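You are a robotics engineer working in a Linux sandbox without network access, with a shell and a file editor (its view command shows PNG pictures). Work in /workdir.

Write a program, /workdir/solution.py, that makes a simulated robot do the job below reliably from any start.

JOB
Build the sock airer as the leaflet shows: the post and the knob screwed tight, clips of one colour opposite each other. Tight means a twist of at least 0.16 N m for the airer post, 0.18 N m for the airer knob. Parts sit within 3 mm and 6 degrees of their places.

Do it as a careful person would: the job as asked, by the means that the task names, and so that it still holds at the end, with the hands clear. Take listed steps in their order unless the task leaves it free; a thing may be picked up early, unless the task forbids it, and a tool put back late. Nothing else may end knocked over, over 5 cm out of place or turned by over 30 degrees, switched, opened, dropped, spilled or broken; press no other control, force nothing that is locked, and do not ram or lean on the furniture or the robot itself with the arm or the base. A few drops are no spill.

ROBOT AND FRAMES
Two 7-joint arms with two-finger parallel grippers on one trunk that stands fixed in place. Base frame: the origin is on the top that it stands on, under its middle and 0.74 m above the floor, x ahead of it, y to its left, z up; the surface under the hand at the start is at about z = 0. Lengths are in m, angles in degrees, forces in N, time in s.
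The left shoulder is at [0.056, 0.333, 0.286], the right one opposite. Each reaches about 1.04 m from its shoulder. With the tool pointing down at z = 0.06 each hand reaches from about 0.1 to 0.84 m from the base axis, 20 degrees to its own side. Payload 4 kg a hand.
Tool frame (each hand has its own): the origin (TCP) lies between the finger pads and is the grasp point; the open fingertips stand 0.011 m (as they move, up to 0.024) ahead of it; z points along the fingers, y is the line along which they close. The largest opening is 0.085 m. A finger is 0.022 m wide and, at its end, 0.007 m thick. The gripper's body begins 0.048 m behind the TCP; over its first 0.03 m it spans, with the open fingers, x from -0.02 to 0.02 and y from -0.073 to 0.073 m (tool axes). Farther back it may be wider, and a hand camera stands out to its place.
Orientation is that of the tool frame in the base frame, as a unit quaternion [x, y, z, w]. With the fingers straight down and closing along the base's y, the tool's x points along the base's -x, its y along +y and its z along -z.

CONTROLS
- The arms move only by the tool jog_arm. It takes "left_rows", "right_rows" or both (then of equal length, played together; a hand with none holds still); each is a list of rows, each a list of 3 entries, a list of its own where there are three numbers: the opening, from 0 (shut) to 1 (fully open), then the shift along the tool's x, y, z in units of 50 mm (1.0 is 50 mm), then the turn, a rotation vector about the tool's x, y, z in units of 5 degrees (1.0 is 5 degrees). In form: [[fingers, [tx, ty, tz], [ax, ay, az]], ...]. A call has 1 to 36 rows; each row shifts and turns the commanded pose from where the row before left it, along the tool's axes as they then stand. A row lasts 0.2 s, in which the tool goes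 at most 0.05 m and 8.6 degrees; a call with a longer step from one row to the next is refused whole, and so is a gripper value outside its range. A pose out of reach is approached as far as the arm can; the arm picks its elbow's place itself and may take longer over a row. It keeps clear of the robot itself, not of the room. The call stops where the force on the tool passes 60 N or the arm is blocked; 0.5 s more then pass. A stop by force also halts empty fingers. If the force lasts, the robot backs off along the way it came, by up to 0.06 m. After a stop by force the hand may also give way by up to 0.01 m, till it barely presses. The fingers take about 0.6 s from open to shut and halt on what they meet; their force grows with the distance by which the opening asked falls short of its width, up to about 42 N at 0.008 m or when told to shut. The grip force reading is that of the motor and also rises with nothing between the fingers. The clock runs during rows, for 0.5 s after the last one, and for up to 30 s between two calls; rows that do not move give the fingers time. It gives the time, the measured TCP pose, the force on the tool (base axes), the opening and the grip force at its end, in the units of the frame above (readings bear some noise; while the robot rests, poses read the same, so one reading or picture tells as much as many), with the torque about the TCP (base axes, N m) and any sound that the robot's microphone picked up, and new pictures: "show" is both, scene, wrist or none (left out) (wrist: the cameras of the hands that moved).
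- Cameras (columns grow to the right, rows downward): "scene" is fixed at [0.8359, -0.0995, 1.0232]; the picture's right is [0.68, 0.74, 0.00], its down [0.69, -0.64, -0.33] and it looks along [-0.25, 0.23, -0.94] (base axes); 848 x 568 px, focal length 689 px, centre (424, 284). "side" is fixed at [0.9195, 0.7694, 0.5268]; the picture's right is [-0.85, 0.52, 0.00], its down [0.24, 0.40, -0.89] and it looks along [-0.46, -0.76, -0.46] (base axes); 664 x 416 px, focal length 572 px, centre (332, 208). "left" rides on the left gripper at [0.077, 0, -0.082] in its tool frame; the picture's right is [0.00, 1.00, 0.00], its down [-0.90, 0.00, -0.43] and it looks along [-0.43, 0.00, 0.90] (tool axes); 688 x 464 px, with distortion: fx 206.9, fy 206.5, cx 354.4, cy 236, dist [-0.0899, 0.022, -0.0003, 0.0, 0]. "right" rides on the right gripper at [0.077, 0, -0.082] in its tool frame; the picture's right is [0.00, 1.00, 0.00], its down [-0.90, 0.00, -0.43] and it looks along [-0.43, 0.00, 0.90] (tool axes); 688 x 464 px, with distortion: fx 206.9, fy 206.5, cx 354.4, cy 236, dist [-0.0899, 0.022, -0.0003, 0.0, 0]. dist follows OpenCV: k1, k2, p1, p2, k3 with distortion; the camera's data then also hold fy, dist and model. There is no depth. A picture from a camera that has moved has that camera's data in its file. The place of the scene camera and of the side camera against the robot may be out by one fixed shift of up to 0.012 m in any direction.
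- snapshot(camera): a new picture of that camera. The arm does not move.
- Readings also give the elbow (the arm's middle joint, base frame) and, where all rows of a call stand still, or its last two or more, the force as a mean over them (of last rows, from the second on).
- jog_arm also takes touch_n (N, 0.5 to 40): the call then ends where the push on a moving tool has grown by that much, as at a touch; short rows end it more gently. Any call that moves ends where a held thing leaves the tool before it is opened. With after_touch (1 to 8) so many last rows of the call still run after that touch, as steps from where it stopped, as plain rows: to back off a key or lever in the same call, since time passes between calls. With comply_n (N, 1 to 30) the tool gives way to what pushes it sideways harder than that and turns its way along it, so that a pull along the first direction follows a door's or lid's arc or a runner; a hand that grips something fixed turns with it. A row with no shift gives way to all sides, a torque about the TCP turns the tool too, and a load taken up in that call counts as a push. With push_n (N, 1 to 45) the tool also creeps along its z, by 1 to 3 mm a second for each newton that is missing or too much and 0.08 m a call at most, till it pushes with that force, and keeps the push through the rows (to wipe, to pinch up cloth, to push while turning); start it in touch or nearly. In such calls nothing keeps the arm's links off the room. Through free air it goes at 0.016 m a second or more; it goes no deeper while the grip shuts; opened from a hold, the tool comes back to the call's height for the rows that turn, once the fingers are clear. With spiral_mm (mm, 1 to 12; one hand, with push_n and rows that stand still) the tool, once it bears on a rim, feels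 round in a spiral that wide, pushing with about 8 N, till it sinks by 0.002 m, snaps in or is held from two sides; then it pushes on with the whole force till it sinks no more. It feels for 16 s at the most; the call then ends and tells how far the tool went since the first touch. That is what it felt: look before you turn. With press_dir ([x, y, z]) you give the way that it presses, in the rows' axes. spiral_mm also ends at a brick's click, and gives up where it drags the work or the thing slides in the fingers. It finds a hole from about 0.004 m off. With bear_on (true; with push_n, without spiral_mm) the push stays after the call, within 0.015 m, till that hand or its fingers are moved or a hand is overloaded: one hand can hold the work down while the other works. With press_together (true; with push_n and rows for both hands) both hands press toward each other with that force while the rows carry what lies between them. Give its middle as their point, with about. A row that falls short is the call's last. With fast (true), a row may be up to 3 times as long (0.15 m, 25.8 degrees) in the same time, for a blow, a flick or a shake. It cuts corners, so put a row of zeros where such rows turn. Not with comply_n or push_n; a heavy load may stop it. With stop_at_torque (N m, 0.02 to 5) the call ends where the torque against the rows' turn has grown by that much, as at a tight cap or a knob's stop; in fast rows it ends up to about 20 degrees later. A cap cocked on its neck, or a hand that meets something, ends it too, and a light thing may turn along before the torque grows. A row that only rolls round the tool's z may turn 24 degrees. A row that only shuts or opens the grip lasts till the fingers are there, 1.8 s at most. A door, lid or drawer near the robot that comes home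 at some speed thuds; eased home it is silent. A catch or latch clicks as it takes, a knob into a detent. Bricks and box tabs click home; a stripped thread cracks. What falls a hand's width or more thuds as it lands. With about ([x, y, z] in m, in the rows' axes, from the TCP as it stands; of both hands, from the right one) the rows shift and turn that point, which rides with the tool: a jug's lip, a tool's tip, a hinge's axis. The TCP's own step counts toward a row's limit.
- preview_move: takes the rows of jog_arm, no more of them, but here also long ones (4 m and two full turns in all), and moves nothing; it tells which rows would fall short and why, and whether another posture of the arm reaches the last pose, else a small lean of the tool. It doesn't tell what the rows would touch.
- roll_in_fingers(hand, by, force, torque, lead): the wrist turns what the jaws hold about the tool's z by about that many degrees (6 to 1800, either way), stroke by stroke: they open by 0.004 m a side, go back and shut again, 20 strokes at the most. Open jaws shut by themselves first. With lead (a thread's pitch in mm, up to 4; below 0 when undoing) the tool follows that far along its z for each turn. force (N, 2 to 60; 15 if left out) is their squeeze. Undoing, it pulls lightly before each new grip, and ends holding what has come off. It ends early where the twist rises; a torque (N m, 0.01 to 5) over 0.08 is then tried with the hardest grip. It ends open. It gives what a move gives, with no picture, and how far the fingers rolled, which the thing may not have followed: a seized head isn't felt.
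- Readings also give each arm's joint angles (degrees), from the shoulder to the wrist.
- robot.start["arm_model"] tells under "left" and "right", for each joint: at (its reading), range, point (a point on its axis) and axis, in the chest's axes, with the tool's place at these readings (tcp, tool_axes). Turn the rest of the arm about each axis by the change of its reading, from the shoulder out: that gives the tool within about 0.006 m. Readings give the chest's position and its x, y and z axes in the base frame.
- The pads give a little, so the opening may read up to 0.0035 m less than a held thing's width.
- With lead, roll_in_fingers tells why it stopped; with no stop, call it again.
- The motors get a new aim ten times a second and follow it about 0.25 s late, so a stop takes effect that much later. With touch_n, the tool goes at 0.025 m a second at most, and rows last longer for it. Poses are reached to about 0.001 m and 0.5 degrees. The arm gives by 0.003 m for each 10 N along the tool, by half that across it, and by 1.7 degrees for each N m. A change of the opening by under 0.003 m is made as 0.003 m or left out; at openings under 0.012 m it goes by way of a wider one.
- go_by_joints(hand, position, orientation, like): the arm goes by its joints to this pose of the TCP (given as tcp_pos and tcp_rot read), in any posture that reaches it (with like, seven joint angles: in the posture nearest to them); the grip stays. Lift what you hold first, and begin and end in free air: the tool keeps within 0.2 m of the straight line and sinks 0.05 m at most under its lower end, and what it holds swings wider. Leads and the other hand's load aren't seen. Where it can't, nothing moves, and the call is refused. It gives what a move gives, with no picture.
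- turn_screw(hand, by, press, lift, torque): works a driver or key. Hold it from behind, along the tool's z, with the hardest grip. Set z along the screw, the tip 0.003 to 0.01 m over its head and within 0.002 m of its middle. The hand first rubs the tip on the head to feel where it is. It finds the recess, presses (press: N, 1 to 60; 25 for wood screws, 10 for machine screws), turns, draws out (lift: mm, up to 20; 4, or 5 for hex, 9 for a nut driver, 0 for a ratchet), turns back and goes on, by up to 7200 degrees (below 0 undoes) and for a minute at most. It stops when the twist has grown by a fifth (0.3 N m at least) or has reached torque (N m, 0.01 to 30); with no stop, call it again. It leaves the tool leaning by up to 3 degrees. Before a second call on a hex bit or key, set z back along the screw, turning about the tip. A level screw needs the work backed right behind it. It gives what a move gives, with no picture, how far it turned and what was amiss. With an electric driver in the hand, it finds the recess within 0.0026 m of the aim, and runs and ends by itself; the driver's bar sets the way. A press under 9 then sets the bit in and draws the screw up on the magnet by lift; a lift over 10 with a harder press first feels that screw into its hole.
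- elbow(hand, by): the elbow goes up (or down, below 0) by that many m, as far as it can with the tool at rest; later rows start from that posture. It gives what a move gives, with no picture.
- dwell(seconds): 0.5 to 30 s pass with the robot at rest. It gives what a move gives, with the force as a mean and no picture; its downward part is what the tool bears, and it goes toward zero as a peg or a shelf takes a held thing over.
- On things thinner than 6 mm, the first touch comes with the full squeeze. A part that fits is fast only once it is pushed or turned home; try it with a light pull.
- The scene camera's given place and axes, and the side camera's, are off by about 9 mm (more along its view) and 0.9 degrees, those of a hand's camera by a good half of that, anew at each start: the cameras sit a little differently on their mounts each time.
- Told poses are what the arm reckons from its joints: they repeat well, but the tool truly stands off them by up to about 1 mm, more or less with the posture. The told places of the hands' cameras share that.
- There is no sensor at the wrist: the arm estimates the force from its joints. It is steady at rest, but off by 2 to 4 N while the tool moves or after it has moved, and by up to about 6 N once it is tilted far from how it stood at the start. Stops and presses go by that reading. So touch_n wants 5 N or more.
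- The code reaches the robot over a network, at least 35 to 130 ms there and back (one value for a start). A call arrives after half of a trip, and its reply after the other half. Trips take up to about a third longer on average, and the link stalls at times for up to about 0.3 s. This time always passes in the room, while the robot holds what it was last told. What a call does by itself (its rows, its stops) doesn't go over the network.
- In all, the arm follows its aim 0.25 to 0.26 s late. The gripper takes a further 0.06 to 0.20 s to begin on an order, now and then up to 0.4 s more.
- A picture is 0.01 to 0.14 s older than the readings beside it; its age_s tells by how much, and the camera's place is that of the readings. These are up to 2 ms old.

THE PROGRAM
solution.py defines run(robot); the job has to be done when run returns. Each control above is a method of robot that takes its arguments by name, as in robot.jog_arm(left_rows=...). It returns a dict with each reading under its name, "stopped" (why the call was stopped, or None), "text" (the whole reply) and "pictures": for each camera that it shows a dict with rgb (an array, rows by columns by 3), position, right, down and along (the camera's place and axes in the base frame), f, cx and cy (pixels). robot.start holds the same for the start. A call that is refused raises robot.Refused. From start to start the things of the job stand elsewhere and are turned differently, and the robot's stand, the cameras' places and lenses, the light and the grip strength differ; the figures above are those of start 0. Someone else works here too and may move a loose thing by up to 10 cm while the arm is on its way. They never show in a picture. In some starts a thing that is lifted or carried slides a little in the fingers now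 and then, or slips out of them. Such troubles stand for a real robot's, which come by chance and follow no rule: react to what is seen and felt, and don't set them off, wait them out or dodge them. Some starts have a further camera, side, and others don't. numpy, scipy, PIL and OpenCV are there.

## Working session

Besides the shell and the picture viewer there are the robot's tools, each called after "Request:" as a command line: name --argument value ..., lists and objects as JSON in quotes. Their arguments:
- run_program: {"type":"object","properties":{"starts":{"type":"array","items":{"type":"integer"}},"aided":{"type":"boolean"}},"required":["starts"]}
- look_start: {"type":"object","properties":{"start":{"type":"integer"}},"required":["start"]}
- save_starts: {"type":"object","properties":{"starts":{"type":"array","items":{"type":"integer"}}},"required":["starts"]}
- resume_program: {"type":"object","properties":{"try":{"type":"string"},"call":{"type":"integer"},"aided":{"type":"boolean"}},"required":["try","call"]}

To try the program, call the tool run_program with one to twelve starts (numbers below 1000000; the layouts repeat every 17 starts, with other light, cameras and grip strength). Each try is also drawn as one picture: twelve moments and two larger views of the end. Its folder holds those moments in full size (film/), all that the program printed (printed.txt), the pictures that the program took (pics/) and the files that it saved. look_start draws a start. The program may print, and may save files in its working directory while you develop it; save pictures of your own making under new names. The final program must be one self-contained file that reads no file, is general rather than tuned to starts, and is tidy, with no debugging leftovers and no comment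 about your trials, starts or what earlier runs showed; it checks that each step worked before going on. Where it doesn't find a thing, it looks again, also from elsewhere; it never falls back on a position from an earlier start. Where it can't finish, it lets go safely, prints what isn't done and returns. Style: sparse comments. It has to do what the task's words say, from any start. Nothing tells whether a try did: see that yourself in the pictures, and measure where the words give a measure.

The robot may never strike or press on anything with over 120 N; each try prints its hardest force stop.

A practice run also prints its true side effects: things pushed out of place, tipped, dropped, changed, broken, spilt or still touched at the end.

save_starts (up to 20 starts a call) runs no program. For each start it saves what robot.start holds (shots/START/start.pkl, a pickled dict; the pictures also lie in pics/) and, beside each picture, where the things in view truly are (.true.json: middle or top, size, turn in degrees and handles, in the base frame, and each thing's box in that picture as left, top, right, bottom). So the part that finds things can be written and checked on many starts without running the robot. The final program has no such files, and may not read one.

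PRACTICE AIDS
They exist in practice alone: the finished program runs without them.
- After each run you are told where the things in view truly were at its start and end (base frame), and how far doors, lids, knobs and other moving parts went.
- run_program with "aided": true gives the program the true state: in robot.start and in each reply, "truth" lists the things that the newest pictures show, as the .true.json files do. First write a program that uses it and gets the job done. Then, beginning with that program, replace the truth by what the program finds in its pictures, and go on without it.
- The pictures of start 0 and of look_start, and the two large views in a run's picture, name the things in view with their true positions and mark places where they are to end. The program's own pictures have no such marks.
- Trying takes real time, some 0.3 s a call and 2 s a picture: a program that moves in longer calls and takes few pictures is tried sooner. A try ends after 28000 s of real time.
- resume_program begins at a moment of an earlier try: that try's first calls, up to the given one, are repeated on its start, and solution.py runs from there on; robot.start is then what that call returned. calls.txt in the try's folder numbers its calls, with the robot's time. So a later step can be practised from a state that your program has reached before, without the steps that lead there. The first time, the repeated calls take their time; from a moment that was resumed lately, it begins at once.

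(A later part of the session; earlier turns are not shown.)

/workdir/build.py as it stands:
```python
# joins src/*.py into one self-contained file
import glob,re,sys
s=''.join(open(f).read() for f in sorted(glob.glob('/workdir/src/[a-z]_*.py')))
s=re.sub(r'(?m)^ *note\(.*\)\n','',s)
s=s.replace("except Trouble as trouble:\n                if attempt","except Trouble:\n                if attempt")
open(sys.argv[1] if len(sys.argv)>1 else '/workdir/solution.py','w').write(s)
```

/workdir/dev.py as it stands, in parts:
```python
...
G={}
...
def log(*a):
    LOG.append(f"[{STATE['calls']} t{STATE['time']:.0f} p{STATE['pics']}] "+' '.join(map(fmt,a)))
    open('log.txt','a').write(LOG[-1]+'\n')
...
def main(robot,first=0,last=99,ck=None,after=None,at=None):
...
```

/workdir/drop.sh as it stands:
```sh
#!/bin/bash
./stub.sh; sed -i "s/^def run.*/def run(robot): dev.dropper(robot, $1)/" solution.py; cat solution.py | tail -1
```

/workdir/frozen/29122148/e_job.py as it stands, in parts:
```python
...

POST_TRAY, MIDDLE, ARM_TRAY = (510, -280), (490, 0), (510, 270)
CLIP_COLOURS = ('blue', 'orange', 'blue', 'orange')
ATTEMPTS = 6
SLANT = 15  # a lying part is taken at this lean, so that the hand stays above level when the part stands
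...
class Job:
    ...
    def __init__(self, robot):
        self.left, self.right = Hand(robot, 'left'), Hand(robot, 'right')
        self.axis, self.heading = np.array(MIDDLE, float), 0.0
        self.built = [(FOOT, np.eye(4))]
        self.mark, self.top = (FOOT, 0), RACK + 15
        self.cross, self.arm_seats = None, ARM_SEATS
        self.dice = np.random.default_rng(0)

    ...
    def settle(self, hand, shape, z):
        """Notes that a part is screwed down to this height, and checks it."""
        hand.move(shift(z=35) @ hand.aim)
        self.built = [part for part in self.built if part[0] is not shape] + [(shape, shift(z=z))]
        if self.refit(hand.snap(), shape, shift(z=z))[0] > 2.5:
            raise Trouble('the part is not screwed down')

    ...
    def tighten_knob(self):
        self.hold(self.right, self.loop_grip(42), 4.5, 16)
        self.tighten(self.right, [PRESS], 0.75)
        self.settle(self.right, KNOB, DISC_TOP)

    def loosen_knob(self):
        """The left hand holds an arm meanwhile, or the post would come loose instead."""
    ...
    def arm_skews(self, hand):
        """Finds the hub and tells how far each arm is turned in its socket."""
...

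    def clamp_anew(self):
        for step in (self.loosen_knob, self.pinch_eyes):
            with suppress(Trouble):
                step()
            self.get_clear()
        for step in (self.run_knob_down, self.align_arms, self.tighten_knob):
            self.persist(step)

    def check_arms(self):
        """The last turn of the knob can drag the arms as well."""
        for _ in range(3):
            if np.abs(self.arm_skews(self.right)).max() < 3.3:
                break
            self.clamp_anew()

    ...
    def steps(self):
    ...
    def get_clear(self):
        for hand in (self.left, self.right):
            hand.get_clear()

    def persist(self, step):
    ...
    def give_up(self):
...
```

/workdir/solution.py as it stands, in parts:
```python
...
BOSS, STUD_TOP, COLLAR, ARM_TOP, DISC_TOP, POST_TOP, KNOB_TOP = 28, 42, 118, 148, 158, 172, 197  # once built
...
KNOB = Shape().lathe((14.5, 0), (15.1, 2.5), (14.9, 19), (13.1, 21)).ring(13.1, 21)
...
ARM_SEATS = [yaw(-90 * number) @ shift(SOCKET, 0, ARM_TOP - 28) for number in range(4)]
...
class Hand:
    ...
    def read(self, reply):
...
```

View /workdir/view/a.png

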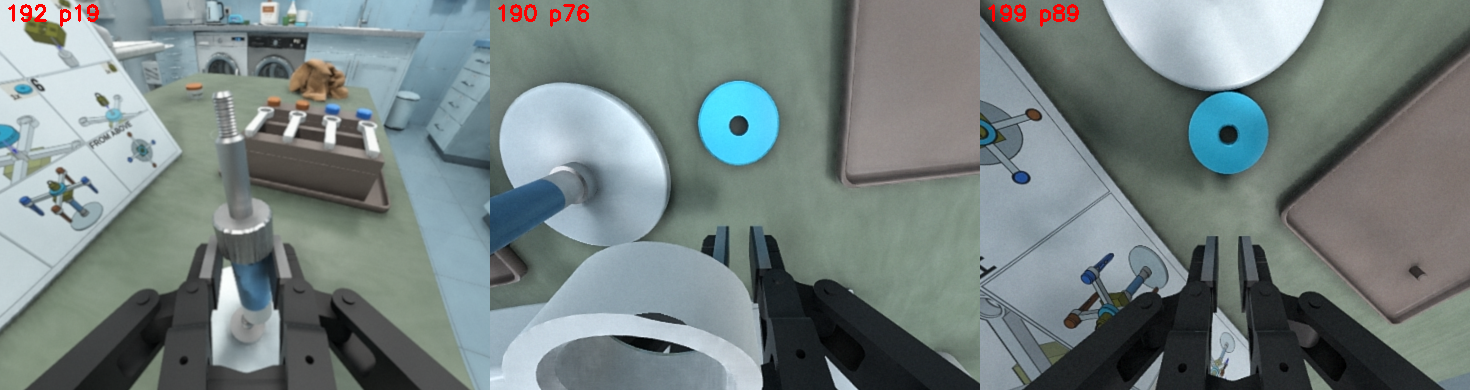

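```bash
cd /workdir; python3 - <<'E'
p='src/e_job.py'; s=open(p).read()
def sub(a,b):
    global s
    assert s.count(a)==1,(a,s.count(a)); s=s.replace(a,b)
sub("(490, 0), (510, 270)\n","(490, 0), (510, 270)  # where to look first\n")
sub("ATTEMPTS = 6","ATTEMPTS = 8")
sub("        self.cross, self.arm_seats = None, ARM_SEATS\n","        self.cross, self.arm_seats, self.clamped = None, ARM_SEATS, False\n")
sub("        self.settle(self.right, KNOB, DISC_TOP)\n","        self.settle(self.right, KNOB, DISC_TOP)\n        self.clamped = True\n")
sub("    def clamp_anew(self):\n","    def clamp_anew(self):\n        self.clamped = False\n")
sub("            if np.abs(self.arm_skews(self.right)).max() < 3.3:","            if self.clamped and np.abs(self.arm_skews(self.right)).max() < 3.3:")
sub("""                    self.get_clear()
                return step()""","""                    self.get_clear()
                if attempt == ATTEMPTS // 2:  # a fresh grip may do better
                    self.left.put_back()
                    self.right.put_back()
                return step()""")
open(p,'w').write(s)
E
cat >> dev.py <<'E'
def regrip(robot,names=('POST','HUB','ARM','DISC','KNOB','CLIP'),last=17):
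    """The first grip of each kind of part is declared bad, so that it is put back and taken anew."""
    def hook(job,w):
        J,H=G['Job'],G['Hand']; bad={G[n] for n in names}; vl,pb=J.view_load,H.put_back
        def view_load(self,hand):
            if hand.load in bad: raise G['Trouble']('forced')
            return vl(self,hand)
        def put_back(self):
            if self.load: bad.discard(self.load); log('NOTE TROUBLE PUTBACK')
            pb(self)
        J.view_load,H.put_back=view_load,put_back
        for i,(name,step) in enumerate(job.steps()):
            if i<=last:
                log('STEP',i,name)
                try: job.persist(step)
                except G['Trouble'] as e:
                    log('FAIL',str(e)[:60]); job.give_up(); return
    main(robot,0,-1,after=hook)
E
./stub.sh; sed -i "s/^def run.*/def run(robot): dev.regrip(robot)/" solution.py
```

```text
(no output)
```

Request:
run_program --starts '[214,218,221,228]' --aided true

```text
start 214: the program ran to its end; ended at 1411 s after 794 calls; force stops 0; side effects: none; picture: runs/053_start214/film.png
truly, at the start (base frame, m): airer foot middle [0.508, 0.032, 0.021], turned -63.0 degrees; airer hub middle [0.476, -0.198, 0.014], turned -166.0 degrees; airer arm middle [0.619, 0.284, 0.07], turned 96.0 degrees; orange sock clip middle [0.608, 0.384, 0.047], turned 96.0 degrees; airer arm middle [0.563, 0.278, 0.07], turned 96.0 degrees; blue sock clip middle [0.497, 0.372, 0.047], turned 96.0 degrees; airer arm middle [0.507, 0.272, 0.07], turned 96.0 degrees; orange sock clip middle [0.552, 0.378, 0.047], turned 96.0 degrees; airer arm middle [0.452, 0.266, 0.07], turned 96.0 degrees; blue sock clip middle [0.441, 0.366, 0.047], turned 96.0 degrees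; lock disc middle [0.599, -0.179, 0.009], turned 93.0 degrees; airer post middle [0.494, -0.264, 0.019], turned 93.0 degrees; airer knob middle [0.604, -0.278, 0.023], turned 93.0 degrees; sock airer leaflet middle [0.238, -0.064, 0.133], turned 91.0 degrees; airer arm tray middle [0.531, 0.316, 0.037], turned 96.0 degrees; airer post tray middle [0.541, -0.232, 0.009], turned 93.0 degrees
truly, at the end (base frame, m): airer foot middle [0.506, 0.032, 0.021], turned -67.0 degrees; airer hub middle [0.506, 0.032, 0.128], turned -169.0 degrees; airer arm middle [0.494, 0.096, 0.134], turned 101.0 degrees; orange sock clip middle [0.607, 0.384, 0.047], turned 96.0 degrees; airer arm middle [0.443, 0.02, 0.134], turned -169.0 degrees; blue sock clip middle [0.607, 0.053, 0.121], turned 8.0 degrees; airer arm middle [0.519, -0.031, 0.134], turned -79.0 degrees; orange sock clip middle [0.552, 0.378, 0.047], turned 96.0 degrees; airer arm middle [0.57, 0.045, 0.134], turned 11.0 degrees; blue sock clip middle [0.44, 0.366, 0.047], turned 96.0 degrees; lock disc middle [0.506, 0.032, 0.153], turned 135.0 degrees; airer post middle [0.506, 0.032, 0.1], turned -40.0 degrees; airer knob middle [0.506, 0.032, 0.177], turned 105.0 degrees; airer arm tray middle [0.53, 0.316, 0.037], turned 96.0 degrees; sock airer leaflet middle [0.238, -0.064, 0.133], turned 91.0 degrees; airer post tray middle [0.541, -0.231, 0.009], turned 93.0 degrees

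start 218: the program ran to its end; ended at 1650 s after 979 calls; force stops 0; side effects: none; picture: runs/053_start218/film.png
truly, at the start (base frame, m): airer foot middle [0.474, -0.12, 0.021], turned 176.0 degrees; airer hub middle [0.464, -0.325, 0.014], turned 90.0 degrees; airer arm middle [0.62, 0.141, 0.07], turned 96.0 degrees; orange sock clip middle [0.609, 0.242, 0.047], turned 96.0 degrees; airer arm middle [0.565, 0.135, 0.07], turned 96.0 degrees; blue sock clip middle [0.498, 0.229, 0.047], turned 96.0 degrees; airer arm middle [0.509, 0.129, 0.07], turned 96.0 degrees; orange sock clip middle [0.553, 0.236, 0.047], turned 96.0 degrees; airer arm middle [0.453, 0.123, 0.07], turned 96.0 degrees; blue sock clip middle [0.442, 0.223, 0.047], turned 96.0 degrees; lock disc middle [0.559, -0.325, 0.009], turned -30.0 degrees; airer post middle [0.481, -0.43, 0.019], turned 11.0 degrees; airer knob middle [0.583, -0.439, 0.019], turned 82.0 degrees; sock airer leaflet middle [0.232, -0.061, 0.133], turned 100.0 degrees; airer arm tray middle [0.532, 0.173, 0.037], turned 96.0 degrees; airer post tray middle [0.524, -0.375, 0.009], turned 90.0 degrees
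truly, at the end (base frame, m): airer foot middle [0.474, -0.12, 0.021], turned 176.0 degrees; airer hub middle [0.474, -0.12, 0.128], turned 88.0 degrees; airer arm middle [0.476, -0.056, 0.134], turned 88.0 degrees; orange sock clip middle [0.609, 0.242, 0.047], turned 96.0 degrees; airer arm middle [0.409, -0.117, 0.134], turned 177.0 degrees; blue sock clip middle [0.577, -0.126, 0.121], turned 174.0 degrees; airer arm middle [0.47, -0.185, 0.134], turned -93.0 degrees; orange sock clip middle [0.553, 0.236, 0.047], turned 96.0 degrees; airer arm middle [0.538, -0.124, 0.134], turned -4.0 degrees; blue sock clip middle [0.442, 0.224, 0.047], turned 96.0 degrees; lock disc middle [0.473, -0.12, 0.153], turned -57.0 degrees; airer post middle [0.474, -0.12, 0.1], turned -53.0 degrees; airer knob middle [0.474, -0.12, 0.177], turned -123.0 degrees; sock airer leaflet middle [0.232, -0.061, 0.133], turned 100.0 degrees; airer post tray middle [0.524, -0.375, 0.009], turned 90.0 degrees; airer arm tray middle [0.532, 0.173, 0.037], turned 96.0 degrees

start 221: the program ran to its end; ended at 1361 s after 788 calls; force stops 0; side effects: none; picture: runs/053_start221/film.png
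truly, at the start (base frame, m): airer foot middle [0.487, 0.071, 0.021], turned 154.0 degrees; airer hub middle [0.474, -0.193, 0.014], turned -112.0 degrees; airer arm middle [0.599, 0.263, 0.07], turned 86.0 degrees; orange sock clip middle [0.607, 0.364, 0.047], turned 86.0 degrees; airer arm middle [0.543, 0.267, 0.07], turned 86.0 degrees; blue sock clip middle [0.495, 0.372, 0.047], turned 86.0 degrees; airer arm middle [0.488, 0.271, 0.07], turned 86.0 degrees; orange sock clip middle [0.551, 0.368, 0.047], turned 86.0 degrees; airer arm middle [0.432, 0.275, 0.07], turned 86.0 degrees; blue sock clip middle [0.439, 0.376, 0.047], turned 86.0 degrees; lock disc middle [0.584, -0.175, 0.009], turned 90.0 degrees; airer post middle [0.521, -0.313, 0.019], turned 11.0 degrees; airer knob middle [0.584, -0.275, 0.023], turned 90.0 degrees; sock airer leaflet middle [0.223, -0.043, 0.133], turned 94.0 degrees; blue pyjama top middle [0.496, 0.829, 0.035], its own corners (two of the hem, then the upper outer ends) [[0.472, 0.889, 0.001], [0.519, 0.838, 0.001], [0.485, 0.723, 0.001], [0.457, 0.804, 0.001]], the middle of its top edge [0.475, 0.813, 0.077], 17% lying open; airer post tray middle [0.524, -0.225, 0.009], turned 90.0 degrees
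truly, at the end (base frame, m): airer foot middle [0.487, 0.071, 0.021], turned 154.0 degrees; airer hub middle [0.487, 0.072, 0.128], turned -79.0 degrees; airer arm middle [0.475, 0.135, 0.134], turned 101.0 degrees; orange sock clip middle [0.606, 0.364, 0.047], turned 86.0 degrees; airer arm middle [0.423, 0.06, 0.134], turned -170.0 degrees; blue sock clip middle [0.588, 0.092, 0.121], turned 11.0 degrees; airer arm middle [0.499, 0.008, 0.134], turned -79.0 degrees; orange sock clip middle [0.55, 0.368, 0.047], turned 86.0 degrees; airer arm middle [0.55, 0.084, 0.134], turned 11.0 degrees; blue sock clip middle [0.438, 0.377, 0.047], turned 85.0 degrees; lock disc middle [0.487, 0.072, 0.153], turned 118.0 degrees; airer post middle [0.487, 0.071, 0.1], turned -68.0 degrees; airer knob middle [0.487, 0.071, 0.177], turned 89.0 degrees; airer arm tray middle [0.518, 0.31, 0.037], turned 86.0 degrees; sock airer leaflet middle [0.223, -0.043, 0.133], turned 94.0 degrees; airer post tray middle [0.524, -0.225, 0.009], turned 90.0 degrees

start 228: the program ran to its end; ended at 1633 s after 961 calls; force stops 0; side effects: none; picture: runs/053_start228/film.png
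truly, at the start (base frame, m): airer foot middle [0.488, 0.015, 0.021], turned 64.0 degrees; airer hub middle [0.481, -0.253, 0.014], turned 66.0 degrees; airer arm middle [0.593, 0.223, 0.07], turned 80.0 degrees; orange sock clip middle [0.61, 0.323, 0.047], turned 80.0 degrees; airer arm middle [0.538, 0.232, 0.07], turned 80.0 degrees; blue sock clip middle [0.5, 0.342, 0.047], turned 80.0 degrees; airer arm middle [0.483, 0.242, 0.07], turned 80.0 degrees; orange sock clip middle [0.555, 0.332, 0.047], turned 80.0 degrees; airer arm middle [0.428, 0.251, 0.07], turned 80.0 degrees; blue sock clip middle [0.445, 0.351, 0.047], turned 80.0 degrees; lock disc middle [0.597, -0.243, 0.009], turned 96.0 degrees; airer post middle [0.449, -0.325, 0.076], turned 90.0 degrees; airer knob middle [0.577, -0.301, 0.019], turned 101.0 degrees; airer arm tray middle [0.518, 0.278, 0.037], turned 80.0 degrees; sock airer leaflet middle [0.205, -0.011, 0.133], turned 78.0 degrees; airer post tray middle [0.524, -0.275, 0.009], turned 90.0 degrees
truly, at the end (base frame, m): airer foot middle [0.533, -0.021, 0.021], turned 60.0 degrees; airer hub middle [0.532, -0.02, 0.128], turned 87.0 degrees; airer arm middle [0.537, 0.044, 0.134], turned 86.0 degrees; orange sock clip middle [0.61, 0.323, 0.047], turned 80.0 degrees; airer arm middle [0.468, -0.016, 0.134], turned 176.0 degrees; blue sock clip middle [0.634, -0.026, 0.121], turned -2.0 degrees; airer arm middle [0.529, -0.085, 0.134], turned -92.0 degrees; orange sock clip middle [0.555, 0.332, 0.047], turned 80.0 degrees; airer arm middle [0.596, -0.024, 0.134], turned -3.0 degrees; blue sock clip middle [0.444, 0.351, 0.047], turned 80.0 degrees; lock disc middle [0.533, -0.02, 0.153], turned 118.0 degrees; airer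 post middle [0.533, -0.021, 0.1], turned -18.0 degrees; airer knob middle [0.533, -0.021, 0.177], turned -88.0 degrees; airer arm tray middle [0.517, 0.278, 0.037], turned 80.0 degrees; sock airer leaflet middle [0.205, -0.011, 0.133], turned 78.0 degrees; airer post tray middle [0.524, -0.274, 0.009], turned 90.0 degrees
```

```bash
cd /workdir; python3 build.py; for d in runs/053_start*; do echo "${d:9} $(grep -E 'STEP|TROUBLE|FAIL' $d/log.txt | grep -v forced | sed -E 's/^\[[^]]*\] //; s/NOTE //; s/STEP ([0-9]+).*/<\1>/; s/TROUBLE //' | cut -c1-46 | tr '\n' ';' | sed -E 's/(<[0-9]+>;)+(<[0-9]+>;)/\2/g')"; done
```

```text
start214 <1>;PUTBACK;<4>;PUTBACK;<6>;PUTBACK;<10>;PUTBACK;<11>;PUTBACK;<17>;PUTBACK;
start218 <1>;the post is nowhere to be seen;PUTBACK;<4>;PUTBACK;<6>;PUTBACK;<7>;an arm is nowhere to be seen;<8>;an arm is nowhere to be seen;<9>;an arm is nowhere to be seen;<10>;PUTBACK;a part is not where it was;<11>;PUTBACK;<14>;the part does not get tight;<17>;PUTBACK;
start221 <1>;PUTBACK;<4>;PUTBACK;<6>;PUTBACK;<10>;PUTBACK;<11>;PUTBACK;<17>;PUTBACK;
start228 <1>;PUTBACK;the part has left the right hand;<4>;PUTBACK;<6>;PUTBACK;<10>;PUTBACK;<11>;PUTBACK;<17>;PUTBACK;
```

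```bash
cd /workdir && ls && cp -r src src_v11 2>/dev/null; cp solution.py solution_054.py; awk 'length>120' solution.py | wc -l; wc -l solution.py; python3 -c "import ast;ast.parse(open('solution.py').read());print('ok')"; diff solution_050.py solution.py
```

```text
__pycache__
build.py
cal0.py
cal1.py
cols.pkl
dev.py
devlib.py
drop.sh
dv.py
ed.py
fix0_left.npy
fix0_right.npy
frozen
index.pkl
kin.py
lay.py
lg.sh
m0_right.npy
mont.py
pics
runs
shots
sim1.py
solution.py
solution_038.py
solution_047.py
solution_050.py
src
src_v1
src_v10
src_v2
src_v3
src_v4
src_v5
src_v6
src_v7
src_v8
src_v9
start0
stat1.py
stub.sh
sv.py
t_22.py
t_askew.py
t_askew2.py
t_bal.py
t_c3.py
t_cal.py
t_cal2.py
t_cal3.py
t_cal4.py
t_cal5.py
t_cal6.py
t_cap.py
t_clip.py
t_clip2.py
t_clipyaw.py
t_clipyaw2.py
t_cols.py
t_cols2.py
t_cross.py
t_crowd.py
t_depth.py
t_foot.py
t_index.py
t_knob.py
t_knob2.py
t_knob3.py
t_knob4.py
t_lay.py
t_leaf.py
t_load.py
t_load2.py
t_mount.py
t_mount2.py
t_pics.py
t_posterr.py
t_press.py
t_rail.py
t_reg.py
t_share.py
t_sits.py
t_sits2.py
t_skew.py
t_slide.py
t_slide2.py
t_spot.py
t_thread.py
t_tint.py
t_turn.py
tru.py
verdict.py
view
vis0.py
yaws.py
0
1430 solution.py
ok
820c820
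< POST_TRAY, MIDDLE, ARM_TRAY = (510, -280), (490, 0), (510, 270)
---
> POST_TRAY, MIDDLE, ARM_TRAY = (510, -280), (490, 0), (510, 270)  # where to look first
822c822
< ATTEMPTS = 6
---
> ATTEMPTS = 8
851c851
<         self.cross, self.arm_seats = None, ARM_SEATS
---
>         self.cross, self.arm_seats, self.clamped = None, ARM_SEATS, False
1278a1279
>         self.clamped = True
1335a1337
>         self.clamped = False
1346c1348
<             if np.abs(self.arm_skews(self.right)).max() < 3.3:
---
>             if self.clamped and np.abs(self.arm_skews(self.right)).max() < 3.3:
1400a1403,1405
>                 if attempt == ATTEMPTS // 2:  # a fresh grip may do better
>                     self.left.put_back()
>                     self.right.put_back()
```

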